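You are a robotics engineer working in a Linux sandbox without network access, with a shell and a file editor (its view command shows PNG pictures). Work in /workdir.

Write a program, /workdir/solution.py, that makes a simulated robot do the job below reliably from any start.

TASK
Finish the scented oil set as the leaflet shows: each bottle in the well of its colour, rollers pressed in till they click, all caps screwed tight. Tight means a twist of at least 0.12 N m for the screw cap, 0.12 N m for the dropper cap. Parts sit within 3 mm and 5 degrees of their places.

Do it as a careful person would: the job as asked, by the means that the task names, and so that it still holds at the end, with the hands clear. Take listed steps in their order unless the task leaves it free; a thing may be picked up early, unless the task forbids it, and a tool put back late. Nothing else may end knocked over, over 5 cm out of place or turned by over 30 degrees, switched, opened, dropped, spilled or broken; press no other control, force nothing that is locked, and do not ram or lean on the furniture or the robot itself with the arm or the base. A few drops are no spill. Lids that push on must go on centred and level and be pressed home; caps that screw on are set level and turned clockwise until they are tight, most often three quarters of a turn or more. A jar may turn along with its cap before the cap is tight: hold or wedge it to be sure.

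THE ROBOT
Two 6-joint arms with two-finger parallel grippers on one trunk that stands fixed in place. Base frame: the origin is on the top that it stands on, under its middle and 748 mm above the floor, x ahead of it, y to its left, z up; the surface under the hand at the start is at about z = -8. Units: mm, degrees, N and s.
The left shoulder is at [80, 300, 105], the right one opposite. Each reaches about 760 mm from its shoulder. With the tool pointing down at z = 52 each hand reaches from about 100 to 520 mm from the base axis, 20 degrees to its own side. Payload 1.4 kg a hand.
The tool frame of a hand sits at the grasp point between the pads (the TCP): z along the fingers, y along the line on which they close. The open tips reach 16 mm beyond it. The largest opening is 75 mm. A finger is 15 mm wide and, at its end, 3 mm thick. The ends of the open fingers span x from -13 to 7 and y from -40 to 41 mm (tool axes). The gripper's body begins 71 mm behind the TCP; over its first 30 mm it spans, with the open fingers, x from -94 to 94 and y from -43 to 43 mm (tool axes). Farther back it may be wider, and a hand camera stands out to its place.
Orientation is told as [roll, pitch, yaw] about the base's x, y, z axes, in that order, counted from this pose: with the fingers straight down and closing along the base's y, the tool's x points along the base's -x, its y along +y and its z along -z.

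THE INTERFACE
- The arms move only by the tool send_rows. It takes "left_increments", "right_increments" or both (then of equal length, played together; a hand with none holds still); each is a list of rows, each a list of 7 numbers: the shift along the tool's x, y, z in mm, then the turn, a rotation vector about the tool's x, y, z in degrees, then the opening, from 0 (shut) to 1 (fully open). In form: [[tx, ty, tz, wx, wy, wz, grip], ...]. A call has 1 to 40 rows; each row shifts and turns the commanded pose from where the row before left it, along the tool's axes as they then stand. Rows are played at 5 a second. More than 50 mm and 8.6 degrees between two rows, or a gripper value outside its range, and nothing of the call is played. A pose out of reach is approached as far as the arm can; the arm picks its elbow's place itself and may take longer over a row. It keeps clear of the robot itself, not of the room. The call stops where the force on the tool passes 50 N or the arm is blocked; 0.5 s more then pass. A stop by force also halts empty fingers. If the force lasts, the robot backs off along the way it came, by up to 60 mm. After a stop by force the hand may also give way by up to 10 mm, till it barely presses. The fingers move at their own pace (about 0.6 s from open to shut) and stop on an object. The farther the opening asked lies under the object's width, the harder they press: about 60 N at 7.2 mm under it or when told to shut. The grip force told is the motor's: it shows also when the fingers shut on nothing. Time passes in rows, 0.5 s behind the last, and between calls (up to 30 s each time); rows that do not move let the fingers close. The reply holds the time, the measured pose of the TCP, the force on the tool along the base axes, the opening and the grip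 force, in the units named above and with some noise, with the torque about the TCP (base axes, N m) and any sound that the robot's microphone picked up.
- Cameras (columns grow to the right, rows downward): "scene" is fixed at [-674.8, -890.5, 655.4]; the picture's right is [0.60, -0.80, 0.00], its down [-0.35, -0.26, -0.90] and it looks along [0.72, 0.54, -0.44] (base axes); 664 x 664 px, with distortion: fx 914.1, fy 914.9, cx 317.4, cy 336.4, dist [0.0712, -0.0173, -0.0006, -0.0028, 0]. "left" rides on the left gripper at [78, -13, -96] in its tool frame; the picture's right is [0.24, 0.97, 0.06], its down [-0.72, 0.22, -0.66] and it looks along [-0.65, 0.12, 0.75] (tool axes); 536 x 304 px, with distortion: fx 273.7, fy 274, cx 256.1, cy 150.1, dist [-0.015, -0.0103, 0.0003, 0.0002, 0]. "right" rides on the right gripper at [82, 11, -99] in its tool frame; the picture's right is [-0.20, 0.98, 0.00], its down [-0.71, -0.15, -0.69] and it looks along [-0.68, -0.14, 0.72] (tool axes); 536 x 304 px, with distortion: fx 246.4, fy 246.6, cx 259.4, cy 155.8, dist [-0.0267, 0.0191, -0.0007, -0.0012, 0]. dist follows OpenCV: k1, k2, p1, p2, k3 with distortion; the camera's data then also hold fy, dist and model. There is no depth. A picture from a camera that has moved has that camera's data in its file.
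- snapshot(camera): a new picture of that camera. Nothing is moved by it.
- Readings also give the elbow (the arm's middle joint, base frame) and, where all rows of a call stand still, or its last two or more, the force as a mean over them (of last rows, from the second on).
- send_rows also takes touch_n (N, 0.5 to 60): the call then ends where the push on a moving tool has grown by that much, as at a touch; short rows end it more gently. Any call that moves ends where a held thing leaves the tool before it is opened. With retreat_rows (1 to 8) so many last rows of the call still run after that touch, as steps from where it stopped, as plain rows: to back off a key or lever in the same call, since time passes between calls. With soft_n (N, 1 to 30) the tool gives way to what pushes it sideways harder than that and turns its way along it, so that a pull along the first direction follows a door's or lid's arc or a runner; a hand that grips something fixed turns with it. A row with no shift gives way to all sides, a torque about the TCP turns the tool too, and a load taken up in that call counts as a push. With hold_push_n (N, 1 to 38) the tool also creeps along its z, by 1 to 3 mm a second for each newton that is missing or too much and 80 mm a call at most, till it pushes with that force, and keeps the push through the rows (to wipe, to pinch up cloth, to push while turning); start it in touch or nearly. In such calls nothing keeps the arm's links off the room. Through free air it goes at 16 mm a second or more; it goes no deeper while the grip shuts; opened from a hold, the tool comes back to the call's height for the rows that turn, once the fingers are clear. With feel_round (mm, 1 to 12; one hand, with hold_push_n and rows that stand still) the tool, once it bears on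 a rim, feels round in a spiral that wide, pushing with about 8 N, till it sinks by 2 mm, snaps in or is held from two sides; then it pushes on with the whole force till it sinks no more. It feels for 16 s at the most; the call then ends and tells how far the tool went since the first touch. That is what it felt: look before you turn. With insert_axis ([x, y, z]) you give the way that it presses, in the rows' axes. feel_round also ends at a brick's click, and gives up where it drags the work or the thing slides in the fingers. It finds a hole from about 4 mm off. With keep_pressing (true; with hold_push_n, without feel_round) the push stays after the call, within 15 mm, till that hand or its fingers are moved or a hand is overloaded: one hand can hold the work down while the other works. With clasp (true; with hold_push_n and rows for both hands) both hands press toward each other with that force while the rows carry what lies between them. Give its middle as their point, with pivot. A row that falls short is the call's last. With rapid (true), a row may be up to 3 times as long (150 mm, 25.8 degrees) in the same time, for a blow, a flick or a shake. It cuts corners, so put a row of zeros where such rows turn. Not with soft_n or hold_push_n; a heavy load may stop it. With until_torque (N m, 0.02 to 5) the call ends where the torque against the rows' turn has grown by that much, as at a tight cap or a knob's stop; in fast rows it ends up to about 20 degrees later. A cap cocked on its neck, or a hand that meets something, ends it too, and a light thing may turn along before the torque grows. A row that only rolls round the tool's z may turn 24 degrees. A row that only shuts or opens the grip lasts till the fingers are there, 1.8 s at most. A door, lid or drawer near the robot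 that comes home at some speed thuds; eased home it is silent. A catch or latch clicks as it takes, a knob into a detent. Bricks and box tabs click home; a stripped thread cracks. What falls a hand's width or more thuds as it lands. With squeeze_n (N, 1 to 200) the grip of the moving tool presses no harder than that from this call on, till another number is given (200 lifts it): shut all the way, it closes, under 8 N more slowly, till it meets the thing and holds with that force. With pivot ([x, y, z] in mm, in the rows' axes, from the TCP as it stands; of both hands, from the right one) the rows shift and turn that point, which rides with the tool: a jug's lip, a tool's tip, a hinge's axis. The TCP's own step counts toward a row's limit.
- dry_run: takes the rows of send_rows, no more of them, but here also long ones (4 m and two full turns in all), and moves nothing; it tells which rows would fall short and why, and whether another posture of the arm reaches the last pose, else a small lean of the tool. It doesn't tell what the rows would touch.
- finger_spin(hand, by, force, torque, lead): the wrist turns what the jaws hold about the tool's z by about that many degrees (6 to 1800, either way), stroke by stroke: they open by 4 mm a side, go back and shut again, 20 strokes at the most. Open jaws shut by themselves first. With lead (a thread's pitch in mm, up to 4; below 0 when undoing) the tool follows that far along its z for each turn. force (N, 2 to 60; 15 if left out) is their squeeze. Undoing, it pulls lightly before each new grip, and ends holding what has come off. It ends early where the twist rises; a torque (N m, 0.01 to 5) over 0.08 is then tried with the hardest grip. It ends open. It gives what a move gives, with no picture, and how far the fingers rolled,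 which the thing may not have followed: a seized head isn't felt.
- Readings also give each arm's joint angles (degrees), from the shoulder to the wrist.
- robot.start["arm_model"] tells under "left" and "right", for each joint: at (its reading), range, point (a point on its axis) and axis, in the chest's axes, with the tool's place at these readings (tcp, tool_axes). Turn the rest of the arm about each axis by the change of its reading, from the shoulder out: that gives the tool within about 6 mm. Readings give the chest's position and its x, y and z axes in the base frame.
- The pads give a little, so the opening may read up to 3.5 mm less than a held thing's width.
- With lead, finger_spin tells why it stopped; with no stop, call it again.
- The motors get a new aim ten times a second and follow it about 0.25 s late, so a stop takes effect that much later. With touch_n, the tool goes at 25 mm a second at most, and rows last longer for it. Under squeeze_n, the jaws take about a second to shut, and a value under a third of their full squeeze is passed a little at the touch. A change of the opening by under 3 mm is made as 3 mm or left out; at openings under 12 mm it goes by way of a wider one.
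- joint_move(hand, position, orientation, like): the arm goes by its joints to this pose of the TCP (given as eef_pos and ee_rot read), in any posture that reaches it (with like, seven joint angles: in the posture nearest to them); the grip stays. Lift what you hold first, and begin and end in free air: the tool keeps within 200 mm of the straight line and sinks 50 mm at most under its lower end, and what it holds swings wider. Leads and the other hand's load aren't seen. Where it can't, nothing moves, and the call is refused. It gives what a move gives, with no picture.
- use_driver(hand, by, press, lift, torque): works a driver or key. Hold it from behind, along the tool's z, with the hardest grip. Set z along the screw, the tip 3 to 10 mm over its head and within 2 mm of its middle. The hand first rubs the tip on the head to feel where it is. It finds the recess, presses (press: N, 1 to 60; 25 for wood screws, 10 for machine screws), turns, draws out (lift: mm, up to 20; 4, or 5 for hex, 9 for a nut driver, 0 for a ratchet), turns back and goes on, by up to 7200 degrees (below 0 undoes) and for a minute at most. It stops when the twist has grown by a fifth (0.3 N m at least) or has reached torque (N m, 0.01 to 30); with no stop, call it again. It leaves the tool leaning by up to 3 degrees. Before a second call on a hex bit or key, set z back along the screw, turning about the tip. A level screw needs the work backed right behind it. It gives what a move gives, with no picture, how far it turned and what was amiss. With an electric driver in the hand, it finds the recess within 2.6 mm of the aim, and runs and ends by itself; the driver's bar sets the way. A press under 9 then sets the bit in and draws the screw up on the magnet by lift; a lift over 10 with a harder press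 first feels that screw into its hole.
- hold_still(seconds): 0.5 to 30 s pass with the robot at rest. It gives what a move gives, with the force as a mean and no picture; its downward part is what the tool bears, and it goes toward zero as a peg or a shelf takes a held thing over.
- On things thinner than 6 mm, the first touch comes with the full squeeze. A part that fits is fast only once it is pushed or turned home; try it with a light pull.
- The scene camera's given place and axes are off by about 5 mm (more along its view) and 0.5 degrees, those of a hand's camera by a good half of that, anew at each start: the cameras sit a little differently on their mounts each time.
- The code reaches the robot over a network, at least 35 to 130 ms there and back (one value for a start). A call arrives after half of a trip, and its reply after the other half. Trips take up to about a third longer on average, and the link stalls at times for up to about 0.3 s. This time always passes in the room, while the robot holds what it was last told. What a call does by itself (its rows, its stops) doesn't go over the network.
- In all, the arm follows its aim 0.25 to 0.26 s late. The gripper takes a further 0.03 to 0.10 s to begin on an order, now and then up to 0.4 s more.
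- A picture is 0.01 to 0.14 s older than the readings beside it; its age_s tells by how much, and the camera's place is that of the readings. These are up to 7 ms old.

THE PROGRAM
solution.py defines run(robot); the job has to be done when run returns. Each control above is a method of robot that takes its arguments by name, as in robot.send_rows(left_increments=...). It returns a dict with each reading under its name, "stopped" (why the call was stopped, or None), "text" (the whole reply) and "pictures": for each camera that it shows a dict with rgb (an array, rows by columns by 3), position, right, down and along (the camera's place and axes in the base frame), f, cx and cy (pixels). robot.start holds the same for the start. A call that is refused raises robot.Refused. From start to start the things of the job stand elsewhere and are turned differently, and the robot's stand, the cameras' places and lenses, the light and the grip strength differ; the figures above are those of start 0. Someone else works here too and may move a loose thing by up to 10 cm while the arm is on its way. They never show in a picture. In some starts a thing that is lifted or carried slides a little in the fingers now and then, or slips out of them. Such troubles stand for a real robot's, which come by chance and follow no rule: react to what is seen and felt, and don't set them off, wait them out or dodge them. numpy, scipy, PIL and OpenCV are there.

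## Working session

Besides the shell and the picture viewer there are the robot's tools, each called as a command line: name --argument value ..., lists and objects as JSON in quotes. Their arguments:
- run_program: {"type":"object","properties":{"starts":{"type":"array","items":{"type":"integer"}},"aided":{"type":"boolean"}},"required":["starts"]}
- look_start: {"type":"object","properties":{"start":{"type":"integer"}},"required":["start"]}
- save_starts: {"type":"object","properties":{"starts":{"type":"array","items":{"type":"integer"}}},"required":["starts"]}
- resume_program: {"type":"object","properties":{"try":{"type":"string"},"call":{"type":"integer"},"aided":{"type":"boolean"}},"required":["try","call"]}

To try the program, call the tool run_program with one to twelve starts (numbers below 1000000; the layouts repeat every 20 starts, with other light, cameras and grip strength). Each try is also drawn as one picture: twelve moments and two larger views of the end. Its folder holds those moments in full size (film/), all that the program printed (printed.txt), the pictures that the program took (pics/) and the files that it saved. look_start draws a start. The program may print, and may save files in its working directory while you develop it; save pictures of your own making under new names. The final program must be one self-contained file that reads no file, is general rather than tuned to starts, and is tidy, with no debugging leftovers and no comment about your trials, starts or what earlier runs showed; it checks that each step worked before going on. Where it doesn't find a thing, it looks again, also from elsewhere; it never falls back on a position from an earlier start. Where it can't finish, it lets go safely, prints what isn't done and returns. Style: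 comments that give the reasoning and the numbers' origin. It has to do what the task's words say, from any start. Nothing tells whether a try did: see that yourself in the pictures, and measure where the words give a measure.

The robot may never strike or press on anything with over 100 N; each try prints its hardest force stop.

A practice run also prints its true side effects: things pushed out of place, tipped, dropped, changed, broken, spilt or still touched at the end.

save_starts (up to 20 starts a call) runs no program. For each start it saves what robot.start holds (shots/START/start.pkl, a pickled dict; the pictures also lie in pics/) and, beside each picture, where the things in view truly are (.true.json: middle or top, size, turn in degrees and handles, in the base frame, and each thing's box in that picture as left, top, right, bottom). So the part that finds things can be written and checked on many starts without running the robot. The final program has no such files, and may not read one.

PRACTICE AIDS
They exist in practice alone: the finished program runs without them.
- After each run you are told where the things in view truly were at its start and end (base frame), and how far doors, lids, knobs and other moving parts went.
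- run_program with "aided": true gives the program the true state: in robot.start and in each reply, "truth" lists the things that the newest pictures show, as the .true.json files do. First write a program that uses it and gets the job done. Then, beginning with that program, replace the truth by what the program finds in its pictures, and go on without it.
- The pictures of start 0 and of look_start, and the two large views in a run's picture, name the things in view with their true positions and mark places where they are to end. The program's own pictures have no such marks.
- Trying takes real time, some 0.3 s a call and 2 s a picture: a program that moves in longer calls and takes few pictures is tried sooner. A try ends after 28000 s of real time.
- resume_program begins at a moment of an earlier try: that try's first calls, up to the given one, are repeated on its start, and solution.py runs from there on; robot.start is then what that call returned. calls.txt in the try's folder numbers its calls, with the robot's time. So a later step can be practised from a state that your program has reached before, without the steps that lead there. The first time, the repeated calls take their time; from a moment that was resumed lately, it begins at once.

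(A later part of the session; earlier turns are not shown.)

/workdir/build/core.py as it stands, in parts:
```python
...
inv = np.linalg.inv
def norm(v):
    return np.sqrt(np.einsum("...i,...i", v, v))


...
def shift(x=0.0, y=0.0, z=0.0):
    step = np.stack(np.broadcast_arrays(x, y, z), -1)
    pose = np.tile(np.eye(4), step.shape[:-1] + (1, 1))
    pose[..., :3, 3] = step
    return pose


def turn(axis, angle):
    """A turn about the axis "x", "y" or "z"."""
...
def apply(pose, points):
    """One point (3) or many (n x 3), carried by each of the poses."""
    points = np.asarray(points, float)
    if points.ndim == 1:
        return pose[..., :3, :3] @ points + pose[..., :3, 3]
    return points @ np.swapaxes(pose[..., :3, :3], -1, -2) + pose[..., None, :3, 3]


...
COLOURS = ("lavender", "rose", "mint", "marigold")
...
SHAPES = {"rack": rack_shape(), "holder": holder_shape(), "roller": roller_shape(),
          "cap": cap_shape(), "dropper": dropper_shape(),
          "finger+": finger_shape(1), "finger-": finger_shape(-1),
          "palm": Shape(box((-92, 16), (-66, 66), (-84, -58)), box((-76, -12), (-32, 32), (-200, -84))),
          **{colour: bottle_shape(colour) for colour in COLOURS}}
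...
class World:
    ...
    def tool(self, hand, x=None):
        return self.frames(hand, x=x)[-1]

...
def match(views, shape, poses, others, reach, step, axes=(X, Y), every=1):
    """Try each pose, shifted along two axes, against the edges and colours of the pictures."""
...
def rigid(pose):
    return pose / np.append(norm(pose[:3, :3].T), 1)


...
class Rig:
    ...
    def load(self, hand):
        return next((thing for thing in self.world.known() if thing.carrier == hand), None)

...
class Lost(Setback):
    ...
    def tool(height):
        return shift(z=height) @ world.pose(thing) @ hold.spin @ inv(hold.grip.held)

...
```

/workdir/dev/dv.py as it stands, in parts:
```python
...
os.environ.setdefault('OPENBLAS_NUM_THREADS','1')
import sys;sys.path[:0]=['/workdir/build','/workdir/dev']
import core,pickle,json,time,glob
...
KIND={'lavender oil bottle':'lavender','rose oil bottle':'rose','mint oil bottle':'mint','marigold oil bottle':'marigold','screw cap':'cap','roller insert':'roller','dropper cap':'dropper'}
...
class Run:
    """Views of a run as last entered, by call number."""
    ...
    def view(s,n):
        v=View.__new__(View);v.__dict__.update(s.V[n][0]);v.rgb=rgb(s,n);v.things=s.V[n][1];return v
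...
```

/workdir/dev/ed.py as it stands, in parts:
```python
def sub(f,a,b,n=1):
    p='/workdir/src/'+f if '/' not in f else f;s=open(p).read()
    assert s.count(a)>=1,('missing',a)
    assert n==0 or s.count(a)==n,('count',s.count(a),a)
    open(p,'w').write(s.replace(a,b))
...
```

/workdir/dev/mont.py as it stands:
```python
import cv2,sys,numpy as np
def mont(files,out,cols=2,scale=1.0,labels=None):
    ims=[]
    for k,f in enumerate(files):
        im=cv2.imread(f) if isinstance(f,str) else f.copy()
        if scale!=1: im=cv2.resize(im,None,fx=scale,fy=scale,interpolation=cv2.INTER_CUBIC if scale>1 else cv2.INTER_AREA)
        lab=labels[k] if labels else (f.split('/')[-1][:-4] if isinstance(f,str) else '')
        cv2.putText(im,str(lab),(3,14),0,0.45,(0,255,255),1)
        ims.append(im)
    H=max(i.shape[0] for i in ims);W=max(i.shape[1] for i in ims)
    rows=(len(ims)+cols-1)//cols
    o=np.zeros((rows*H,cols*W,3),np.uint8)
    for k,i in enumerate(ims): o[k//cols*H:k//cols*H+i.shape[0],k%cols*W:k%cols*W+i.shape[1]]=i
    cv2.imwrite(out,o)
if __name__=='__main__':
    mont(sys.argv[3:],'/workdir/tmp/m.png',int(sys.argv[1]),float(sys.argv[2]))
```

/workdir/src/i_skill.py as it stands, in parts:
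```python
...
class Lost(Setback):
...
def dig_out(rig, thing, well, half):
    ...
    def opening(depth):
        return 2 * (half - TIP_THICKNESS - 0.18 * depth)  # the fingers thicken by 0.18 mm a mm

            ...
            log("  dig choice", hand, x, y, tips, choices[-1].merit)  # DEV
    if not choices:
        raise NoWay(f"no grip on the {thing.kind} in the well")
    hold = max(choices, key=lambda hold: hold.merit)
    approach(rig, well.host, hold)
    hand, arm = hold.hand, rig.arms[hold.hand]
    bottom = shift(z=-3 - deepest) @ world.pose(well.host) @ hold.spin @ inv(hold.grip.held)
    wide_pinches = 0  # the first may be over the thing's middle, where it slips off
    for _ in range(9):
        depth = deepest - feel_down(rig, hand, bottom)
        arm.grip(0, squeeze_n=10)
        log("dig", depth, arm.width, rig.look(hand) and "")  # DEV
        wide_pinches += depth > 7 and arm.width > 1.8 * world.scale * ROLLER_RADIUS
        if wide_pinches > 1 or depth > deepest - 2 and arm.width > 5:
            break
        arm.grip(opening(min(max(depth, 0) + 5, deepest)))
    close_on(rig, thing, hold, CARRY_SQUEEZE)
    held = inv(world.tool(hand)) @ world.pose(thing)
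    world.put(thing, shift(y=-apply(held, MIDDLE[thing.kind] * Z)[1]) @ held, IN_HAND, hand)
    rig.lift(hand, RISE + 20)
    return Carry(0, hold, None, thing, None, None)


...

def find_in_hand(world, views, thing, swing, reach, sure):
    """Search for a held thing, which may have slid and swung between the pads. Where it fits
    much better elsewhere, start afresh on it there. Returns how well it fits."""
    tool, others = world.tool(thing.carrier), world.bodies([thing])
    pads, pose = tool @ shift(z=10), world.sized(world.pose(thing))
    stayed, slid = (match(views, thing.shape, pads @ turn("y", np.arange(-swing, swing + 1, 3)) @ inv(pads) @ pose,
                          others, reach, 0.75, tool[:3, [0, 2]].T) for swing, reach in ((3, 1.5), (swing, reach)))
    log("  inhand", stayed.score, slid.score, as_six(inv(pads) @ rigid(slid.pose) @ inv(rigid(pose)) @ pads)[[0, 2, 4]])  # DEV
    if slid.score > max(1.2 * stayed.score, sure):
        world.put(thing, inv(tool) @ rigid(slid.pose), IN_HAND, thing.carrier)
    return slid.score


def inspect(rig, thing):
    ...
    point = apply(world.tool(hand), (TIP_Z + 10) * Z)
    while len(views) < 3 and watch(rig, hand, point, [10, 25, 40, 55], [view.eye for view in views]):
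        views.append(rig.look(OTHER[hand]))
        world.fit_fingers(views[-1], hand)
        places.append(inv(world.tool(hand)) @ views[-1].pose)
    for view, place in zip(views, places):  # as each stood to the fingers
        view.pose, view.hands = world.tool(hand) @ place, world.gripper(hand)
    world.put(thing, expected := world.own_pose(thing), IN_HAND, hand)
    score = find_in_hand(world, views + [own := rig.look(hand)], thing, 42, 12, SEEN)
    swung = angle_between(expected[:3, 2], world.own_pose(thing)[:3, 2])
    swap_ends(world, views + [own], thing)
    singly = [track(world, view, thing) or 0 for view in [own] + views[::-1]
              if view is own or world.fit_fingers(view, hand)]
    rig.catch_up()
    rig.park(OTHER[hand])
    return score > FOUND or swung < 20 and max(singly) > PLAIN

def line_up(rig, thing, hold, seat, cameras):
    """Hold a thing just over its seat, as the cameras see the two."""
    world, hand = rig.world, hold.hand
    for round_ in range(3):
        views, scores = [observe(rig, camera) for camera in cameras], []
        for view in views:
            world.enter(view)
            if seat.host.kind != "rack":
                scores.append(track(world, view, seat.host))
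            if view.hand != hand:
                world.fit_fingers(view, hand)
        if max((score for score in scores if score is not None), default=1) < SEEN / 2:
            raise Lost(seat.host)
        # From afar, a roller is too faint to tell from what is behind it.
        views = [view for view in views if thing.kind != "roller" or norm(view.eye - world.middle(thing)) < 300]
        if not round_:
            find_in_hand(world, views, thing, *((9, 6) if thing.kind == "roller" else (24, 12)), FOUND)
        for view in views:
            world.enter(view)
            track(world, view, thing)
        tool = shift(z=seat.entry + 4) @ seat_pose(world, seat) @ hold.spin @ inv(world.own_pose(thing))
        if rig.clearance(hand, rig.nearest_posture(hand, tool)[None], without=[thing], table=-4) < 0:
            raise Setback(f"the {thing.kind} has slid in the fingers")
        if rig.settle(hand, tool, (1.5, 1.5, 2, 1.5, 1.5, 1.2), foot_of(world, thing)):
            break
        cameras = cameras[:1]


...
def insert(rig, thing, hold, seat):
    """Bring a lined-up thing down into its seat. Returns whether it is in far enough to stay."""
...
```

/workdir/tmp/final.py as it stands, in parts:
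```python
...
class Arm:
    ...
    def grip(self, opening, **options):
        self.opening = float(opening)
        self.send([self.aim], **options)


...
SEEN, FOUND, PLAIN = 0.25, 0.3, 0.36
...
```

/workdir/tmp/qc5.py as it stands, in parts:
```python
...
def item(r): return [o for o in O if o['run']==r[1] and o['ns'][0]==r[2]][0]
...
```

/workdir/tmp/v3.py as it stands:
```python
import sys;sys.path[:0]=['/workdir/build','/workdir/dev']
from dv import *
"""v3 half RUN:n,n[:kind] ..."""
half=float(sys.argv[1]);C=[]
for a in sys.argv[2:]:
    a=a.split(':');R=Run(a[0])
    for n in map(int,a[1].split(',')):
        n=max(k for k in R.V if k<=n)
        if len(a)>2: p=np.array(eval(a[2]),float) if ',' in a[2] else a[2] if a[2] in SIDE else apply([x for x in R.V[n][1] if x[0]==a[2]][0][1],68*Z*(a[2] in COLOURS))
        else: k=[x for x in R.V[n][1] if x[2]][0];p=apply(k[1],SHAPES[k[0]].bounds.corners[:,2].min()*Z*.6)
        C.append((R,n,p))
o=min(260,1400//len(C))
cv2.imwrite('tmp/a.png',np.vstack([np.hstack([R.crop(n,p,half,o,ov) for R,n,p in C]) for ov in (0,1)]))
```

```bash
cd /workdir && dev/sm 045; dev/lg2 045_start226 0 120 ' dig ' | tr '\n' ';'; echo; dev/lg2 044_start231 425 448 'roller|inhand|grip' 110;  dev/lg2 044_start225 825 848 'roller|inhand|grip' 110; dev/lg2 044_start221 495 517 'roller|inhand|grip' 110; python3 tmp/v3.py 22 044_start231:434,436,438,445,446 044_start225:834,836,845 ; dev/use 044_start226/ck340 'JOB roller'
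```

```text
045_start226 95:mar>mar r-15 m13 h0.7 142:lav>lav l-15 m13 h-0.2 184:min>min r0 m13 h-0.1 235:ros>ros l-15 m12 taps1 h-0.1
2 dig choice right -5.21 -4.8 -5.95 .05;2 dig choice right -4.8 5.21 -5.95 -.46;21 dig 3.32 8.6 ;29 dig 6.76 14.2 ;37 dig 7.58 14.2 ;44 dig 7.84 14.2 ;
430 inhand .27 .29 [-.75 -0. 6.]
430 track left roller [.32 .34 .9] 18 0 [-.05 -.01 -.04 -.02 .05 -0.]
430 track right roller [.25 .26 .93] 57 0 [-.02 -.02 0. -.05 .07 0.]
439 track left roller [.28 .35 .62] 16 0 [-.01 -.01 -.02 -.02 .01 -0.]
448 track left roller [.24 .33 .56] 16 0 [0. 0. -0. 0. -0. 0.]
828 inhand .25 .27 [1.5 -2.25 3.]
828 track right roller [.43 .48 .81] 100 1 [.52 .09 -.37 -.61 .5 .01]
828 track left roller [.23 .27 .7] 92 0 [0. -0. 0. 0. -0. -0.]
828 track left roller [.27 .28 .95] 42 15 [-3.71 .12 .01 .19 .01 .01]
828 track left roller [.34 .36 .89] 64 6 [.69 .13 .01 .08 .38 .03]
835 inhand .37 .38 [5.25 6. -0.]
835 track left roller [.36 .37 .95] 30 0 [-.01 .06 -.04 -.05 .22 -0.]
835 track right roller [.39 .42 .9] 108 1 [0. -.03 -.01 -.52 -.01 0.]
844 track left roller [.35 .36 .95] 35 0 [-.03 .07 -.04 0. .04 -0.]
848 track left roller [.35 .36 .95] 37 0 [.1 .01 -.03 0. .04 -.01]
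496 track left roller [.53 .54 .95] 118 2 [.01 -.26 -.19 .36 0. -0.]
498 gripped 13.9 15.07
507 inhand .39 .39 [.75 -1.5 3.]
507 track left roller [.43 .45 .92] 53 0 [-.2 .05 -.27 -.11 .26 -0.]
507 track right roller [.26 .27 .96] 53 8 [.73 -.3 2.1 .12 .28 .01]
507 track right roller [.6 .62 .94] 31 3 [.1 -.05 .16 -.19 -.28 0.]
507 track right roller [.4 .41 .95] 69 1 [-.04 -.05 -.06 .21 -.15 0.]
514 inhand .31 .31 [-.75 1.5 0.]
514 track right roller [.32 .34 .88] 33 0 [-.07 .01 -.03 .02 .09 .01]
514 track left roller [.26 .34 .58] 57 1 [-.02 -.14 0. .24 -.01 0.]
517 track right roller [.39 .43 .84] 39 0 [-.02 .01 -.07 .09 .04 0.]
```

View /workdir/tmp/a.png

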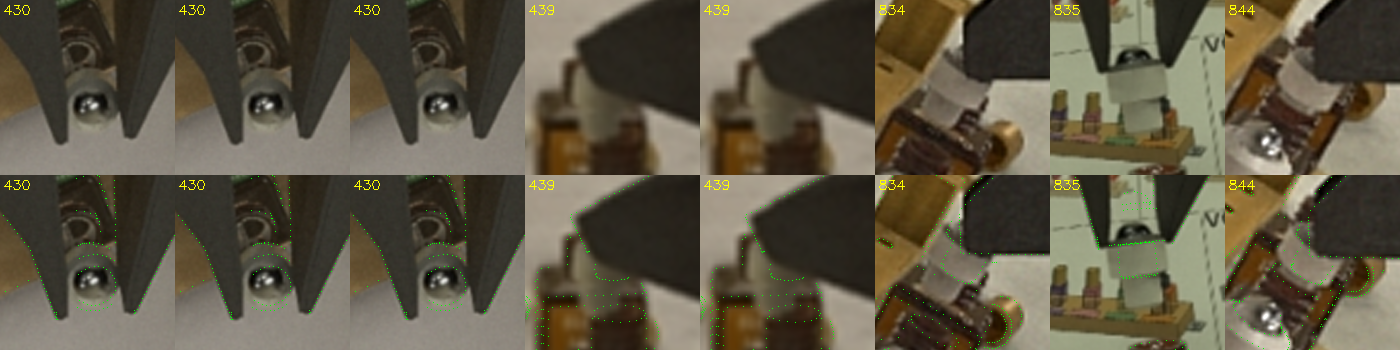

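resume_program --try "044_start226" --call 340 --aided true

```text
start 226: the program ran to its end; ended at 1159 s after 434 calls; force stops 0; side effects: none; picture: runs/046_start226/film.png
truly, at the start (base frame, mm): lavender oil bottle middle [232.0, 99.0, 27.0], turned 80.0 degrees; rose oil bottle middle [109.0, -16.0, 27.0], turned 26.0 degrees; mint oil bottle middle [101.0, 120.0, 27.0], turned -153.0 degrees; marigold oil bottle middle [356.0, -22.0, 29.0], turned -154.0 degrees; roller insert middle [282.0, -108.0, 10.0], turned 52.0 degrees; screw cap middle [186.0, -136.0, 5.0], turned 110.0 degrees; roller insert middle [230.0, -399.0, 0.0], turned -70.0 degrees; screw cap middle [229.0, -317.0, 5.0], turned -154.0 degrees; roller insert middle [328.0, -203.0, 0.0], turned -51.0 degrees; screw cap middle [335.0, -138.0, 5.0], turned -34.0 degrees; dropper cap middle [220.0, -185.0, 6.0], turned -99.0 degrees; leaflet middle [547.0, -174.0, 133.0], turned -89.0 degrees; camomile jar middle [656.0, 333.0, 70.0], turned -38.0 degrees; mint jar middle [618.0, -542.0, 70.0], turned -126.0 degrees
truly, at the end (base frame, mm): lavender oil bottle middle [292.0, -44.0, 33.0], turned 85.0 degrees; rose oil bottle middle [287.0, -104.0, 33.0], turned 85.0 degrees; mint oil bottle middle [281.0, -164.0, 33.0], turned 174.0 degrees; marigold oil bottle middle [277.0, -225.0, 35.0], turned 175.0 degrees; roller insert middle [277.0, 207.0, 4.0], turned -139.0 degrees; screw cap middle [186.0, -136.0, 5.0], turned 110.0 degrees; roller insert middle [230.0, -399.0, 0.0], turned -70.0 degrees; screw cap middle [229.0, -317.0, 5.0], turned -154.0 degrees; roller insert middle [328.0, -203.0, 0.0], turned -51.0 degrees; screw cap middle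 [335.0, -138.0, 5.0], turned -34.0 degrees; dropper cap middle [220.0, -185.0, 6.0], turned -99.0 degrees; leaflet middle [547.0, -174.0, 133.0], turned -89.0 degrees; mint jar middle [618.0, -542.0, 70.0], turned -126.0 degrees
cut
{'roller': ['lavender', 'rose', 'mint'], 'cap': ['lavender', 'rose', 'mint'], 'dropper': ['marigold']} 460
```

```bash
cd /workdir && dev/sm 046; dev/lg2 046_start226 0 300 ' dig [0-9.]|STOP' | tr '\n' ';'; echo; sed -n '/^def match(/,/^$/p' src/d_world.py; sed -n '/^class Run/,/^def overlay/p' dev/dv.py | cut -c1-200 | head -24
```

```text
046_start226 107:!roller isn't where 253:mar>mar r-15 m14 h0.6 295:lav>lav l-15 m13 h-0.3 341:min>min r0 m13 h-0.1 387:ros>ros l-15 m12 taps1 h-0.2
46 dig .11 .0 ;54 dig .49 .0 ;62 dig .55 .0 ;69 dig .14 .0 ;76 dig .59 .0 ;84 dig .53 .0 ;91 dig .41 .0 ;98 dig .57 .0 ;105 dig .76 .0 ;161 dig 5.84 8.1 ;170 dig 8.82 8.6 ;177 dig 8.76 8.2 ;184 dig 9.01 8.4 ;193 dig 9.02 8.4 ;201 dig 1.09 12.8 ;208 dig 9.95 14.0 ;219 dig 1.35 13.3 ;227 dig 1.32 14.7 ;
def match(views, shape, poses, others, reach, step, axes=(X, Y), every=1):
    """Try each pose, shifted along two axes, against the edges and colours of the pictures."""
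    steps = step * np.arange(-round(reach / step), round(reach / step) + 1)
    shifts = np.stack(grid(steps, steps)).astype(np.float32)
    names = ["edges", *shape.spots]
    sums = {name: np.zeros((len(poses), shifts.shape[1])) for name in names}
    counts = {name: np.zeros((len(poses), 1)) for name in names}
    for view, name in itertools.product(views, names):
        if name == "edges":
            edges, shown = visible_edges(view, shape, poses, others + view.hands, every)
            points = apply(poses, edges[..., :3])[shown]
            directions = (edges[..., 3:] @ np.swapaxes(poses[:, :3, :3], 1, 2))[shown]
            uv, across = view.across(points, directions)
            maps, layer = view.edge_maps, np.round(heading(across) / 22.5).astype(int) % 8
        else:
            shown = visible_spots(view, shape, poses, others + view.hands, name)
            points = apply(poses, shape.spots[name])[shown]
            uv = view.project(points)[0]
            maps, layer = view.colour(name), np.zeros(len(uv), int)
        moves = np.stack([view.project(points + axis)[0] - uv for axis in axes], -1)
        u, v = (np.clip(moves[:, k].astype(np.float32) @ shifts + (uv[:, k, None] + 0.5).astype(np.float32),
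                        0, view.size[k] - 1).astype(np.int32) for k in (0, 1))
        values = maps.ravel()[(layer[:, None] * view.size[1] + v) * view.size[0] + u]
        owner = np.arange(len(poses))[:, None] == np.nonzero(shown)[0]
        sums[name] += owner.astype(np.float32) @ values / 255
        counts[name] += shown.sum(1, keepdims=True)
    edges = sums["edges"] / (counts["edges"] + 8)  # a few points can fit by chance
    colour = np.ones_like(edges)
    for name in shape.spots:
        colour *= (sums[name] + 2.4) / (counts[name] + 3)  # what is unseen counts as 0.8
    score = edges * np.sqrt(colour)
    best = np.unravel_index(score.argmax(), score.shape)
    pose = shift(*(shifts[:, best[1]] @ np.array(axes))) @ poses[best[0]]
    return Match(score[best], pose, edges[best], colour[best], counts["edges"][best[0], 0])

class Run:
    """Views of a run as last entered, by call number."""
    def __init__(s,d):
        s.d=d if '/' in d else '/workdir/runs/'+d;s.R=records(s.d);s.V={}
        with open(s.d+'/views.pkl','rb') as f:
            while True:
                try: n,v,t=pickle.load(f);s.V[n]=(v,t)
                except (EOFError,pickle.UnpicklingError): break
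        s.log=[l.rstrip() for l in open(s.d+'/log.txt')]
    def view(s,n):
        v=View.__new__(View);v.__dict__.update(s.V[n][0]);v.rgb=rgb(s,n);v.things=s.V[n][1];return v
    def world(s,n):
        class W:
            def bodies(_): return [(SHAPES[k],p) for k,p,c in s.V[n][1]]
        return W()
    def crop(s,n,p=None,half=40,out=300,over=True):
        v=s.view(n)
        if p is None: p=v.hands[2 if v.hand=='left' else 5][1][:3]@[0,0,25,1]
        if isinstance(p,str): p=v.hands[2 if p=='left' else 5][1][:3]@[0,0,20,1]
        im=crop(v,p,half,out,s.world(n) if over else None);cv2.putText(im,str(n),(3,14),0,.45,(0,255,255));return im
    def full(s,n,sc=1):
        im=cv2.resize(rgb(s,n)[::-1,::-1,::-1],None,fx=sc,fy=sc,interpolation=cv2.INTER_AREA);cv2.putText(im,str(n),(3,14),0,.45,(0,255,255));return im
    def ck(s,n=None):
        n=max(k for f in glob.glob(s.d+'/ck*.pkl') if (k:=int(os.path.basename(f)[2:-4]))<=(n or 1e9));return pickle.load(open(f'{s.d}/ck{n}.pkl','rb'))
```

```bash
cd /workdir && cat > tmp/qw.py <<'E'
import sys;sys.path[:0]=['/workdir/build','/workdir/dev']
from dv import *
np.set_printoptions(precision=1,suppress=True)
rows=[]
for d in sorted(sum((glob.glob('/workdir/runs/'+a+'_start*') for a in sys.argv[1:]),[])):
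    try: R=Run(d)
    except Exception: continue
    L=[l.split() for l in R.log]
    for i,w in enumerate(L):
        if len(w)>1 and w[1]=='inhand' and any(len(x)>3 and x[0]==w[0] and x[1]=='track' and x[3] in COLOURS for x in L[i-5:i]):
            n=int(w[0]);th=R.V[n][1];held=[t for t in th if t[2]]
            if not held or held[0][0]!='roller': continue
            k,P,c=held[0];host=min([t for t in th if t[0] in COLOURS],key=lambda t:norm(t[1][:2,3]-P[:2,3]))
            T=sum((R.R[m][2].get('truth') or [] for m in (n,n-1)),[])
            tb=[t for t in T if KIND.get(t['name'])==host[0]]
            tr=[t for t in T if KIND.get(t['name'])==k and tb and norm(np.subtract(t['centre'],tb[0]['centre'])[:2])<20]
            if not tr: continue
            err=lambda P:np.subtract(tr[0]['centre'],tb[0]['centre'])-apply(P,2.4*Z)+apply(host[1],34*Z)
            V=[v for m in (n-1,n) if m in R.V and norm((v:=R.view(m)).eye-P[:3,3])<300]
            H=R.V[n][0]['hands'];tool=rigid(H[2 if c=='left' else 5][1]);pads=tool@shift(z=10);others=[(SHAPES[a],b) for a,b,cc in th if not cc]
            M=[match(V,SHAPES[k],pads@turn('y',np.arange(-s,s+1,3))@inv(pads)@P,others,r,.75,tool[:3,[0,2]].T) for s,r in ((3,1.5),(9,6),(15,11))]
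            rows.append((round(norm(err(P)),1),d[-11:].replace('_start','/'),n,len(V),err(P),[(round(m.score,2).item(),round(norm(err(m.pose)),1).item()) for m in M]))
rows.sort(key=lambda r:-r[0]);print(len(rows));pickle.dump(rows,open('tmp/qw.pkl','wb'))
for r in rows:
    if r[0]>3 or r[5][2][1]>3.5 and r[5][2][0]>1.08*r[5][0][0]: print(*r)
E
python3 tmp/qw.py 038 039 044 2>&1 | cut -c1-140
```

```text
84
9.7 44/231 430 2 [ 2.7  0.6 -9.3] [(0.3, 9.7), (0.3, 9.7), (0.34, 1.9)]
8.8 44/225 913 2 [-3.5  0.2 -8.1] [(0.31, 8.8), (0.33, 11.3), (0.34, 0.9)]
7.8 44/225 835 2 [ 0.1  0.5 -7.8] [(0.37, 7.8), (0.37, 7.8), (0.39, 3.0)]
3.6 039/73 410 2 [ 2.   0.4 -2.9] [(0.3, 3.6), (0.31, 3.6), (0.31, 3.6)]
3.6 44/224 686 2 [-3.5  0.5  0.8] [(0.39, 3.6), (0.39, 3.6), (0.39, 3.6)]
3.5 44/221 514 2 [ 0.6 -0.2 -3.4] [(0.31, 2.1), (0.31, 2.1), (0.31, 2.1)]
3.4 038/75 643 2 [-1.2 -0.7 -3.1] [(0.38, 2.6), (0.38, 2.6), (0.38, 2.6)]
3.4 44/225 518 2 [-2.9 -1.2 -1.1] [(0.24, 2.7), (0.28, 2.6), (0.28, 2.6)]
3.1 038/78 712 2 [-2.9 -0.8  0.6] [(0.32, 2.3), (0.32, 2.3), (0.32, 2.3)]
2.7 039/71 799 2 [ 0.1  2.7 -0.2] [(0.19, 2.6), (0.23, 2.5), (0.25, 9.6)]
```

```bash
cd /workdir && python3 - <<'E'
import pickle,numpy as np
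np.set_printoptions(precision=1,suppress=True)
for r in pickle.load(open('tmp/qw.pkl','rb')):
    if r[5][2][0]>r[5][0][0]: print(*r)
E
```

```text
9.7 44/231 430 2 [ 2.7  0.6 -9.3] [(0.3, 9.7), (0.3, 9.7), (0.34, 1.9)]
8.8 44/225 913 2 [-3.5  0.2 -8.1] [(0.31, 8.8), (0.33, 11.3), (0.34, 0.9)]
7.8 44/225 835 2 [ 0.1  0.5 -7.8] [(0.37, 7.8), (0.37, 7.8), (0.39, 3.0)]
3.6 039/73 410 2 [ 2.   0.4 -2.9] [(0.3, 3.6), (0.31, 3.6), (0.31, 3.6)]
3.4 44/225 518 2 [-2.9 -1.2 -1.1] [(0.24, 2.7), (0.28, 2.6), (0.28, 2.6)]
2.7 039/71 799 2 [ 0.1  2.7 -0.2] [(0.19, 2.6), (0.23, 2.5), (0.25, 9.6)]
2.7 44/225 457 2 [ 1.2  0.3 -2.4] [(0.26, 4.8), (0.28, 0.8), (0.28, 7.4)]
1.8 039/64 513 2 [-0.9  1.5  0.6] [(0.27, 3.4), (0.28, 1.4), (0.28, 1.4)]
1.7 039/64 749 2 [ 1.4 -0.1 -0.8] [(0.24, 1.3), (0.25, 3.4), (0.28, 3.1)]
1.5 038/63 808 2 [-0.7  1.3  0.1] [(0.33, 1.4), (0.34, 1.5), (0.34, 1.5)]
1.4 039/65 561 2 [-0.   0.3 -1.3] [(0.38, 0.5), (0.39, 0.4), (0.39, 0.4)]
1.2 039/68 544 2 [ 1.2  0.2 -0.1] [(0.36, 0.4), (0.37, 0.5), (0.37, 0.5)]
1.1 039/71 854 2 [ 0.9  0.2 -0.5] [(0.21, 2.2), (0.23, 2.4), (0.25, 3.3)]
0.9 038/78 553 2 [-0.6  0.5  0.5] [(0.34, 0.8), (0.36, 0.7), (0.36, 0.7)]
0.7 039/62 636 2 [-0.4 -0.3 -0.4] [(0.33, 1.2), (0.35, 1.0), (0.35, 1.0)]
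0.7 44/232 774 1 [ 0.5 -0.1 -0.4] [(0.32, 1.5), (0.35, 1.0), (0.35, 1.0)]
```

```bash
cd /workdir && python3 - <<'E'
import sys;sys.path.insert(0,'dev')
from ed import *
f='src/i_skill.py'
sub(f,'''    if slid.score > max(1.2 * stayed.score, sure):
''','''    # A roller's steps look alike: where it has slid by one of them, the old place fits almost as well.
    by_a_step = thing.kind == "roller" and norm((slid.pose - pose)[:3, 3]) > 5
    if slid.score > max(1.2 * stayed.score, sure) or by_a_step and slid.score > max(1.04 * stayed.score, FOUND):
''')
sub(f,'''*((9, 6) if thing.kind == "roller" else (24, 12)), FOUND)''','''15 if thing.kind == "roller" else 24, FOUND)''')
sub(f,"def find_in_hand(world, views, thing, swing, reach, sure):","def find_in_hand(world, views, thing, most_swing, sure):")
sub(f,"((3, 1.5), (swing, reach))","((3, 1.5), (most_swing, 12))")
sub(f,"thing, 42, 12, SEEN)","thing, 42, SEEN)")
sub(f,'''    for _ in range(9):
        depth''','''    for count in range(9):
        depth''')
sub(f,"arm.grip(opening(min(max(depth, 0) + 5, deepest)))","arm.grip(opening(min(max(depth, 3 * count) + 5, deepest)))  # ever narrower, should they land on the rim")
E
dev/final tmp/final.py && python3 tmp/lint.py; dev/use; rm -rf tmp/src_047; cp -r src tmp/src_047; dev/lg2 044_start222 1425 1449 'drop|inhand|SETB|lower' 100 | tail -22
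```

```text
2881 lines, longest 116
unused in table_maps {'total'}
unused in match_shading {'score'}
[]
1425 lower 49.94 5.95 [.7 -.57 .68 -.5 -.34] 
1426 lower 46.94 46.32 [1.14 .3 .14 -.12 -.33] 
1427 lower 43.94 46.9 [.08 -1.64 -.13 .48 -.67] 
1428 lower 4.94 4.96 [.37 -.36 .38 -.25 -.04] 
1429 lower 37.94 38.3 [-1.25 1.08 .72 -.33 .17] 
1430 lower 34.94 35.43 [.82 -1.61 .66 -.46 -.62] 
1431 lower 31.94 3.85 [.77 .88 .3 -.11 -.23] 
1432 lower 28.94 32.03 [.04 -1.15 -.19 .23 -.32] 
1433 lower 25.94 27.02 [-2.19 .62 .51 .28 -.19] 
1434 lower 22.94 23.51 [1.22 -1.47 .26 -.77 -.15] 
1435 lower 19.94 2.56 [1.04 -.63 .99 -.39 -.47] 
1436 lower 16.94 16.05 [1.18 1.54 -.05 .54 -.08] 
1437 lower 13.94 14.47 [-.28 -.12 -.33 .68 .03] 
1438 lower 1.94 12.13 [-.28 -.23 -.15 .58 -.08] 
1439 lower 7.94 8.86 [-.16 .54 .18 .34 -.08] 
1440 lower 4.94 5.73 [-1.03 -.48 .1 .25 .03] 
1441 lower 1.94 5.15 [-1.28 -1.78 -.2 .21 .07] 
1442 lower -1.06 4.95 [-1.11 -2.06 -.17 .24 -.04] 
1444 lower .83 5.3 [-3.08 -1.22 -.64 .46 .61] 
1446 lower .27 4.59 [-1.45 -1.78 -.52 .07 .04] 
1448 lower .06 6.21 [-1.1 -2.45 -.87 .28 .47] 
1448 SETBACK the dropper doesn't go in
```

run_program --starts '[246,266,286,252,272,241,245,242,258,251,254,259]' --aided true

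```text
start 246: the program ran to its end; ended at 2856 s after 1768 calls; force stops 0; side effects: none; picture: runs/047_start246/film.png
truly, at the start (base frame, mm): rose oil bottle middle [109.0, -16.0, 27.0], turned 26.0 degrees; mint oil bottle middle [101.0, 120.0, 27.0], turned -153.0 degrees; marigold oil bottle middle [356.0, -22.0, 29.0], turned -154.0 degrees; roller insert middle [282.0, -108.0, 10.0], turned 52.0 degrees; screw cap middle [186.0, -136.0, 5.0], turned 110.0 degrees; roller insert middle [230.0, -399.0, 0.0], turned -70.0 degrees; screw cap middle [229.0, -317.0, 5.0], turned -154.0 degrees; roller insert middle [328.0, -203.0, 0.0], turned -51.0 degrees; screw cap middle [335.0, -137.0, 5.0], turned -34.0 degrees; dropper cap middle [220.0, -185.0, 6.0], turned -99.0 degrees; leaflet middle [547.0, -174.0, 133.0], turned -89.0 degrees; camomile jar middle [656.0, 333.0, 70.0], turned -38.0 degrees; mint jar middle [618.0, -542.0, 70.0], turned -126.0 degrees
truly, at the end (base frame, mm): lavender oil bottle middle [292.0, -43.0, 33.0], turned 82.0 degrees; rose oil bottle middle [287.0, -104.0, 33.0], turned -95.0 degrees; mint oil bottle middle [282.0, -164.0, 33.0], turned 173.0 degrees; marigold oil bottle middle [276.0, -225.0, 35.0], turned -97.0 degrees; screw cap middle [292.0, -43.0, 71.0], turned 19.0 degrees; screw cap middle [287.0, -104.0, 71.0], turned -71.0 degrees; screw cap middle [282.0, -164.0, 71.0], turned -64.0 degrees; dropper cap middle [276.0, -225.0, 58.0], turned 27.0 degrees; leaflet middle [547.0, -174.0, 133.0], turned -89.0 degrees; mint jar middle [618.0, -542.0, 70.0], turned -126.0 degrees
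{} 2664

start 266: the program ran to its end; ended at 2646 s after 1627 calls; force stops 0; side effects: none; picture: runs/047_start266/film.png
truly, at the start (base frame, mm): rose oil bottle middle [109.0, -16.0, 27.0], turned 26.0 degrees; mint oil bottle middle [101.0, 120.0, 27.0], turned -153.0 degrees; marigold oil bottle middle [356.0, -22.0, 29.0], turned -154.0 degrees; roller insert middle [282.0, -108.0, 10.0], turned 52.0 degrees; screw cap middle [187.0, -136.0, 5.0], turned -70.0 degrees; roller insert middle [230.0, -399.0, 0.0], turned -70.0 degrees; screw cap middle [229.0, -317.0, 5.0], turned -154.0 degrees; roller insert middle [328.0, -203.0, 0.0], turned -51.0 degrees; screw cap middle [333.0, -136.0, 4.0], turned -34.0 degrees; dropper cap middle [220.0, -185.0, 6.0], turned -99.0 degrees; leaflet middle [547.0, -174.0, 133.0], turned -89.0 degrees; camomile jar middle [656.0, 333.0, 70.0], turned -38.0 degrees; mint jar middle [618.0, -542.0, 70.0], turned -126.0 degrees
truly, at the end (base frame, mm): lavender oil bottle middle [292.0, -43.0, 33.0], turned 82.0 degrees; rose oil bottle middle [287.0, -104.0, 33.0], turned 82.0 degrees; mint oil bottle middle [282.0, -165.0, 33.0], turned 172.0 degrees; marigold oil bottle middle [276.0, -225.0, 35.0], turned 173.0 degrees; screw cap middle [292.0, -43.0, 71.0], turned 19.0 degrees; screw cap middle [287.0, -104.0, 71.0], turned 73.0 degrees; screw cap middle [282.0, -165.0, 71.0], turned -75.0 degrees; dropper cap middle [276.0, -225.0, 58.0], turned -3.0 degrees; leaflet middle [547.0, -174.0, 133.0], turned -89.0 degrees; mint jar middle [618.0, -542.0, 70.0], turned -126.0 degrees
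{} 2524

start 286: the program ran to its end; ended at 2502 s after 1569 calls; force stops 0; side effects: none; picture: runs/047_start286/film.png
truly, at the start (base frame, mm): lavender oil bottle middle [232.0, 99.0, 27.0], turned 80.0 degrees; mint oil bottle middle [101.0, 120.0, 27.0], turned -153.0 degrees; marigold oil bottle middle [356.0, -22.0, 29.0], turned -154.0 degrees; roller insert middle [282.0, -108.0, 10.0], turned 52.0 degrees; screw cap middle [187.0, -136.0, 5.0], turned 110.0 degrees; roller insert middle [230.0, -399.0, 0.0], turned -70.0 degrees; screw cap middle [229.0, -317.0, 5.0], turned -154.0 degrees; roller insert middle [328.0, -203.0, 0.0], turned -51.0 degrees; screw cap middle [335.0, -137.0, 5.0], turned -34.0 degrees; dropper cap middle [220.0, -185.0, 6.0], turned -99.0 degrees; leaflet middle [547.0, -174.0, 133.0], turned -89.0 degrees; camomile jar middle [656.0, 333.0, 70.0], turned -38.0 degrees; mint jar middle [618.0, -542.0, 70.0], turned -126.0 degrees
truly, at the end (base frame, mm): rose oil bottle middle [287.0, -104.0, 33.0], turned 82.0 degrees; mint oil bottle middle [282.0, -165.0, 33.0], turned 172.0 degrees; marigold oil bottle middle [276.0, -225.0, 35.0], turned 173.0 degrees; screw cap middle [292.0, -43.0, 71.0], turned 20.0 degrees; screw cap middle [287.0, -104.0, 71.0], turned -75.0 degrees; screw cap middle [282.0, -165.0, 71.0], turned -75.0 degrees; dropper cap middle [276.0, -225.0, 58.0], turned -62.0 degrees; leaflet middle [547.0, -174.0, 133.0], turned -89.0 degrees; mint jar middle [618.0, -542.0, 70.0], turned -126.0 degrees
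{} 2351

start 252: the program ran to its end; ended at 2816 s after 1741 calls; force stops 0; side effects: none; picture: runs/047_start252/film.png
truly, at the start (base frame, mm): lavender oil bottle middle [429.0, 569.0, 31.0], turned -168.0 degrees; rose oil bottle middle [366.0, 604.0, 31.0], turned -21.0 degrees; mint oil bottle middle [428.0, 250.0, 31.0], turned 161.0 degrees; marigold oil bottle middle [331.0, 443.0, 33.0], turned 168.0 degrees; roller insert middle [80.0, -21.0, 3.0], turned 115.0 degrees; screw cap middle [302.0, 16.0, 7.0], turned -9.0 degrees; screw cap middle [383.0, 197.0, 7.0], turned -42.0 degrees; dropper cap middle [286.0, 85.0, 8.0], turned 128.0 degrees; lavender jar middle [638.0, -215.0, 64.0], turned -123.0 degrees; mint jar middle [619.0, -106.0, 65.0], turned -81.0 degrees; rose petal jar middle [701.0, -579.0, 64.0], turned -78.0 degrees
truly, at the end (base frame, mm): lavender oil bottle middle [282.0, 394.0, 38.0], turned 180.0 degrees; rose oil bottle middle [285.0, 331.0, 38.0], turned 0.0 degrees; mint oil bottle middle [288.0, 267.0, 38.0], turned 180.0 degrees; marigold oil bottle middle [291.0, 203.0, 40.0], turned -179.0 degrees; screw cap middle [288.0, 267.0, 77.0], turned 119.0 degrees; screw cap middle [282.0, 394.0, 77.0], turned -7.0 degrees; screw cap middle [285.0, 331.0, 77.0], turned -12.0 degrees; dropper cap middle [291.0, 203.0, 64.0], turned 52.0 degrees; copper helmet middle [282.0, -788.0, 25.0], turned -87.0 degrees; leaflet middle [609.0, 373.0, 131.0], turned -86.0 degrees; copper column middle [397.0, -772.0, 28.0], turned -87.0 degrees
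{} 2653

start 272: the program ran to its end; ended at 2541 s after 1546 calls; force stops 0; side effects: none; picture: runs/047_start272/film.png
truly, at the start (base frame, mm): lavender oil bottle middle [429.0, 569.0, 31.0], turned -168.0 degrees; rose oil bottle middle [366.0, 604.0, 31.0], turned -21.0 degrees; mint oil bottle middle [428.0, 250.0, 31.0], turned 161.0 degrees; marigold oil bottle middle [331.0, 443.0, 33.0], turned 168.0 degrees; roller insert middle [80.0, -21.0, 3.0], turned 115.0 degrees; screw cap middle [302.0, 16.0, 7.0], turned -9.0 degrees; screw cap middle [383.0, 197.0, 7.0], turned 138.0 degrees; dropper cap middle [286.0, 85.0, 8.0], turned 128.0 degrees; lavender jar middle [638.0, -215.0, 64.0], turned -123.0 degrees; mint jar middle [619.0, -106.0, 65.0], turned -81.0 degrees
truly, at the end (base frame, mm): lavender oil bottle middle [282.0, 394.0, 38.0], turned 180.0 degrees; rose oil bottle middle [285.0, 331.0, 38.0], turned 0.0 degrees; mint oil bottle middle [288.0, 267.0, 38.0], turned 180.0 degrees; marigold oil bottle middle [291.0, 203.0, 40.0], turned -179.0 degrees; screw cap middle [288.0, 267.0, 77.0], turned 102.0 degrees; screw cap middle [282.0, 394.0, 77.0], turned 6.0 degrees; screw cap middle [285.0, 331.0, 77.0], turned 87.0 degrees; dropper cap middle [291.0, 203.0, 64.0], turned 79.0 degrees; copper helmet middle [282.0, -788.0, 25.0], turned -87.0 degrees; leaflet middle [609.0, 373.0, 131.0], turned -86.0 degrees; copper column middle [397.0, -772.0, 28.0], turned -87.0 degrees
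{} 2384

start 241: the program ran to its end; ended at 2414 s after 1459 calls; force stops 0; side effects: none; picture: runs/047_start241/film.png
truly, at the start (base frame, mm): lavender oil bottle middle [395.0, 20.0, 26.0], turned -30.0 degrees; rose oil bottle middle [107.0, 36.0, 26.0], turned -64.0 degrees; mint oil bottle middle [203.0, 186.0, 26.0], turned 46.0 degrees; marigold oil bottle middle [219.0, 346.0, 28.0], turned 151.0 degrees; screw cap middle [25.0, -172.0, 3.0], turned -101.0 degrees; roller insert middle [153.0, 35.0, -1.0], turned 47.0 degrees; screw cap middle [270.0, -230.0, 3.0], turned -120.0 degrees; roller insert middle [391.0, -257.0, -1.0], turned -86.0 degrees; screw cap middle [403.0, -79.0, 3.0], turned 57.0 degrees; mint jar middle [650.0, -415.0, 62.0], turned -107.0 degrees; leaflet middle [581.0, -50.0, 133.0], turned -98.0 degrees; camomile jar middle [681.0, 474.0, 62.0], turned -30.0 degrees; lavender jar middle [676.0, -553.0, 54.0], turned -94.0 degrees
truly, at the end (base frame, mm): rose oil bottle middle [316.0, 44.0, 32.0], turned -3.0 degrees; mint oil bottle middle [314.0, -17.0, 32.0], turned 86.0 degrees; marigold oil bottle middle [311.0, -78.0, 34.0], turned -5.0 degrees; screw cap middle [316.0, 44.0, 71.0], turned -110.0 degrees; screw cap middle [314.0, -17.0, 71.0], turned -13.0 degrees; screw cap middle [319.0, 105.0, 71.0], turned -44.0 degrees; dropper cap middle [311.0, -78.0, 57.0], turned -92.0 degrees
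{} 2222

start 245: the program ran to its end; ended at 2426 s after 1455 calls; force stops 0; side effects: none; picture: runs/047_start245/film.png
truly, at the start (base frame, mm): lavender oil bottle middle [82.0, 125.0, 29.0], turned 166.0 degrees; rose oil bottle middle [167.0, 189.0, 29.0], turned -163.0 degrees; mint oil bottle middle [166.0, 32.0, 29.0], turned -67.0 degrees; marigold oil bottle middle [299.0, 151.0, 31.0], turned 115.0 degrees; roller insert middle [147.0, -155.0, 2.0], turned 68.0 degrees; screw cap middle [148.0, -207.0, 6.0], turned -37.0 degrees; roller insert middle [92.0, -447.0, 2.0], turned -30.0 degrees; screw cap middle [204.0, -377.0, 6.0], turned -100.0 degrees; roller insert middle [138.0, -87.0, 2.0], turned -105.0 degrees; screw cap middle [372.0, -311.0, 6.0], turned -54.0 degrees; dropper cap middle [328.0, -72.0, 7.0], turned 7.0 degrees; camomile jar middle [568.0, 393.0, 71.0], turned -110.0 degrees; leaflet middle [554.0, -126.0, 127.0], turned -99.0 degrees; mint jar middle [606.0, -473.0, 71.0], turned -70.0 degrees; lavender jar middle [544.0, -624.0, 60.0], turned -46.0 degrees
truly, at the end (base frame, mm): lavender oil bottle middle [239.0, 8.0, 35.0], turned 176.0 degrees; rose oil bottle middle [238.0, -53.0, 35.0], turned -4.0 degrees; mint oil bottle middle [236.0, -115.0, 35.0], turned -94.0 degrees; marigold oil bottle middle [235.0, -176.0, 37.0], turned 86.0 degrees; screw cap middle [236.0, -115.0, 73.0], turned 90.0 degrees; screw cap middle [239.0, 8.0, 73.0], turned -164.0 degrees; screw cap middle [238.0, -53.0, 73.0], turned 121.0 degrees; dropper cap middle [235.0, -176.0, 60.0], turned 129.0 degrees; lavender jar middle [544.0, -624.0, 60.0], turned -46.0 degrees; mint jar middle [606.0, -473.0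, 71.0], turned -70.0 degrees
{} 2221

start 242: the program ran to its end; ended at 2298 s after 1472 calls; force stops 0; side effects: none; picture: runs/047_start242/film.png
truly, at the start (base frame, mm): lavender oil bottle middle [334.0, 563.0, 26.0], turned -44.0 degrees; rose oil bottle middle [277.0, 344.0, 26.0], turned 138.0 degrees; mint oil bottle middle [286.0, 281.0, 26.0], turned -166.0 degrees; marigold oil bottle middle [415.0, 230.0, 28.0], turned -53.0 degrees; roller insert middle [121.0, -115.0, -1.0], turned -95.0 degrees; screw cap middle [283.0, 207.0, 3.0], turned 170.0 degrees; roller insert middle [456.0, 177.0, -1.0], turned 8.0 degrees; screw cap middle [137.0, 27.0, 3.0], turned -146.0 degrees; roller insert middle [214.0, 231.0, -1.0], turned 175.0 degrees; screw cap middle [432.0, -232.0, 3.0], turned -9.0 degrees; dropper cap middle [425.0, -67.0, 6.0], turned 23.0 degrees; lavender jar middle [594.0, -385.0, 58.0], turned -111.0 degrees; mint jar middle [665.0, -238.0, 65.0], turned -88.0 degrees; leaflet middle [687.0, 166.0, 136.0], turned -98.0 degrees
truly, at the end (base frame, mm): lavender oil bottle middle [366.0, 293.0, 32.0], turned -9.0 degrees; rose oil bottle middle [361.0, 233.0, 32.0], turned 174.0 degrees; mint oil bottle middle [354.0, 174.0, 32.0], turned 171.0 degrees; marigold oil bottle middle [348.0, 115.0, 34.0], turned -8.0 degrees; screw cap middle [366.0, 293.0, 69.0], turned -41.0 degrees; screw cap middle [361.0, 233.0, 69.0], turned 56.0 degrees; screw cap middle [354.0, 174.0, 69.0], turned -5.0 degrees; dropper cap middle [348.0, 115.0, 56.0], turned 35.0 degrees; lavender jar middle [594.0, -385.0, 58.0], turned -111.0 degrees
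{} 2140

start 258: the program ran to its end; ended at 2485 s after 1470 calls; force stops 0; side effects: none; picture: runs/047_start258/film.png
truly, at the start (base frame, mm): lavender oil bottle middle [375.0, 255.0, 32.0], turned -158.0 degrees; rose oil bottle middle [437.0, 406.0, 32.0], turned 129.0 degrees; mint oil bottle middle [268.0, 321.0, 32.0], turned 51.0 degrees; marigold oil bottle middle [378.0, 95.0, 34.0], turned 86.0 degrees; roller insert middle [438.0, 180.0, 3.0], turned 102.0 degrees; screw cap middle [189.0, -262.0, 7.0], turned -16.0 degrees; roller insert middle [375.0, 212.0, 3.0], turned -110.0 degrees; screw cap middle [202.0, -62.0, 7.0], turned -67.0 degrees; roller insert middle [17.0, -139.0, 3.0], turned 49.0 degrees; screw cap middle [190.0, 70.0, 7.0], turned 79.0 degrees; dropper cap middle [382.0, 18.0, 9.0], turned -36.0 degrees; mint jar middle [601.0, -281.0, 69.0], turned -117.0 degrees; leaflet middle [573.0, 123.0, 125.0], turned -98.0 degrees; lavender jar middle [598.0, -420.0, 57.0], turned -106.0 degrees
truly, at the end (base frame, mm): lavender oil bottle middle [309.0, 248.0, 38.0], turned -101.0 degrees; rose oil bottle middle [299.0, 184.0, 38.0], turned 169.0 degrees; marigold oil bottle middle [279.0, 56.0, 40.0], turned 79.0 degrees; screw cap middle [299.0, 184.0, 79.0], turned 79.0 degrees; screw cap middle [309.0, 248.0, 79.0], turned 116.0 degrees; screw cap middle [289.0, 120.0, 79.0], turned 70.0 degrees; dropper cap middle [279.0, 56.0, 65.0], turned 101.0 degrees; lavender jar middle [598.0, -420.0, 57.0], turned -106.0 degrees; mint jar middle [601.0, -281.0, 69.0], turned -117.0 degrees
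{} 2289

start 251: the program ran to its end; ended at 2316 s after 1410 calls; force stops 0; side effects: none; picture: runs/047_start251/film.png
truly, at the start (base frame, mm): lavender oil bottle middle [346.0, 248.0, 30.0], turned -150.0 degrees; rose oil bottle middle [183.0, 106.0, 30.0], turned -112.0 degrees; mint oil bottle middle [440.0, 162.0, 30.0], turned -85.0 degrees; marigold oil bottle middle [397.0, 414.0, 32.0], turned -177.0 degrees; roller insert middle [238.0, -26.0, 4.0], turned 109.0 degrees; screw cap middle [141.0, -59.0, 8.0], turned 67.0 degrees; roller insert middle [383.0, -51.0, 4.0], turned -165.0 degrees; screw cap middle [328.0, -85.0, 8.0], turned -110.0 degrees; roller insert middle [375.0, -142.0, 4.0], turned -119.0 degrees; screw cap middle [452.0, -21.0, 8.0], turned -170.0 degrees; dropper cap middle [185.0, 45.0, 9.0], turned 175.0 degrees; leaflet middle [642.0, 191.0, 133.0], turned -79.0 degrees; lavender jar middle [723.0, -386.0, 64.0], turned -15.0 degrees; camomile jar middle [562.0, 633.0, 66.0], turned -51.0 degrees; mint jar middle [779.0, -274.0, 66.0], turned -49.0 degrees
truly, at the end (base frame, mm): lavender oil bottle middle [313.0, 183.0, 36.0], turned -84.0 degrees; rose oil bottle middle [321.0, 125.0, 36.0], turned -84.0 degrees; mint oil bottle middle [329.0, 67.0, 36.0], turned -84.0 degrees; marigold oil bottle middle [338.0, 9.0, 38.0], turned 96.0 degrees; screw cap middle [329.0, 67.0, 73.0], turned -82.0 degrees; screw cap middle [321.0, 125.0, 73.0], turned -125.0 degrees; screw cap middle [313.0, 183.0, 73.0], turned -108.0 degrees; dropper cap middle [338.0, 9.0, 60.0], turned -59.0 degrees; camomile jar middle [562.0, 633.0, 66.0], turned -51.0 degrees
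{} 2167

start 254: the program ran to its end; ended at 2212 s after 1382 calls; force stops 0; side effects: none; picture: runs/047_start254/film.png
truly, at the start (base frame, mm): lavender oil bottle middle [222.0, -110.0, 34.0], turned 172.0 degrees; rose oil bottle middle [414.0, -55.0, 34.0], turned 99.0 degrees; mint oil bottle middle [240.0, -11.0, 34.0], turned 112.0 degrees; marigold oil bottle middle [379.0, 223.0, 36.0], turned -76.0 degrees; roller insert middle [423.0, 107.0, 6.0], turned 79.0 degrees; screw cap middle [434.0, -411.0, 10.0], turned 15.0 degrees; roller insert middle [370.0, -16.0, 6.0], turned -83.0 degrees; screw cap middle [475.0, -241.0, 10.0], turned 145.0 degrees; roller insert middle [209.0, -350.0, 6.0], turned 65.0 degrees; screw cap middle [300.0, -442.0, 10.0], turned 42.0 degrees; dropper cap middle [219.0, -280.0, 11.0], turned -27.0 degrees; mint jar middle [682.0, -427.0, 72.0], turned -138.0 degrees; leaflet middle [642.0, -39.0, 130.0], turned -90.0 degrees; lavender jar middle [629.0, -581.0, 66.0], turned -35.0 degrees
truly, at the end (base frame, mm): lavender oil bottle middle [326.0, 116.0, 40.0], turned 174.0 degrees; rose oil bottle middle [321.0, 52.0, 40.0], turned 83.0 degrees; mint oil bottle middle [316.0, -12.0, 40.0], turned 173.0 degrees; marigold oil bottle middle [312.0, -76.0, 43.0], turned 174.0 degrees; screw cap middle [316.0, -12.0, 81.0], turned -127.0 degrees; screw cap middle [321.0, 52.0, 81.0], turned -69.0 degrees; dropper cap middle [312.0, -76.0, 67.0], turned -62.0 degrees
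{} 2119

start 259: the program ran to its end; ended at 2231 s after 1412 calls; force stops 0; side effects: none; picture: runs/047_start259/film.png
truly, at the start (base frame, mm): lavender oil bottle middle [224.0, 239.0, 28.0], turned 138.0 degrees; rose oil bottle middle [239.0, 402.0, 28.0], turned 62.0 degrees; mint oil bottle middle [351.0, 150.0, 28.0], turned -55.0 degrees; marigold oil bottle middle [226.0, 315.0, 30.0], turned 72.0 degrees; roller insert middle [367.0, 72.0, 0.0], turned 35.0 degrees; screw cap middle [296.0, -209.0, 4.0], turned -101.0 degrees; roller insert middle [208.0, -302.0, 0.0], turned -87.0 degrees; screw cap middle [159.0, -58.0, 4.0], turned 54.0 degrees; roller insert middle [296.0, -381.0, 0.0], turned -147.0 degrees; screw cap middle [205.0, -112.0, 4.0], turned -11.0 degrees; dropper cap middle [416.0, 0.0, 5.0], turned -103.0 degrees; leaflet middle [552.0, 199.0, 115.0], turned -68.0 degrees; camomile jar middle [499.0, 584.0, 66.0], turned -104.0 degrees; mint jar middle [747.0, -303.0, 66.0], turned -44.0 degrees; lavender jar middle [768.0, -493.0, 53.0], turned -72.0 degrees
truly, at the end (base frame, mm): lavender oil bottle middle [267.0, 104.0, 34.0], turned 100.0 degrees; rose oil bottle middle [281.0, 42.0, 34.0], turned 10.0 degrees; mint oil bottle middle [295.0, -20.0, 34.0], turned 11.0 degrees; marigold oil bottle middle [310.0, -82.0, 36.0], turned -79.0 degrees; screw cap middle [267.0, 104.0, 74.0], turned 73.0 degrees; screw cap middle [295.0, -20.0, 74.0], turned 97.0 degrees; screw cap middle [281.0, 42.0, 74.0], turned 153.0 degrees; dropper cap middle [310.0, -82.0, 60.0], turned -144.0 degrees; leaflet middle [552.0, 199.0, 115.0], turned -68.0 degrees
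{} 2123
```

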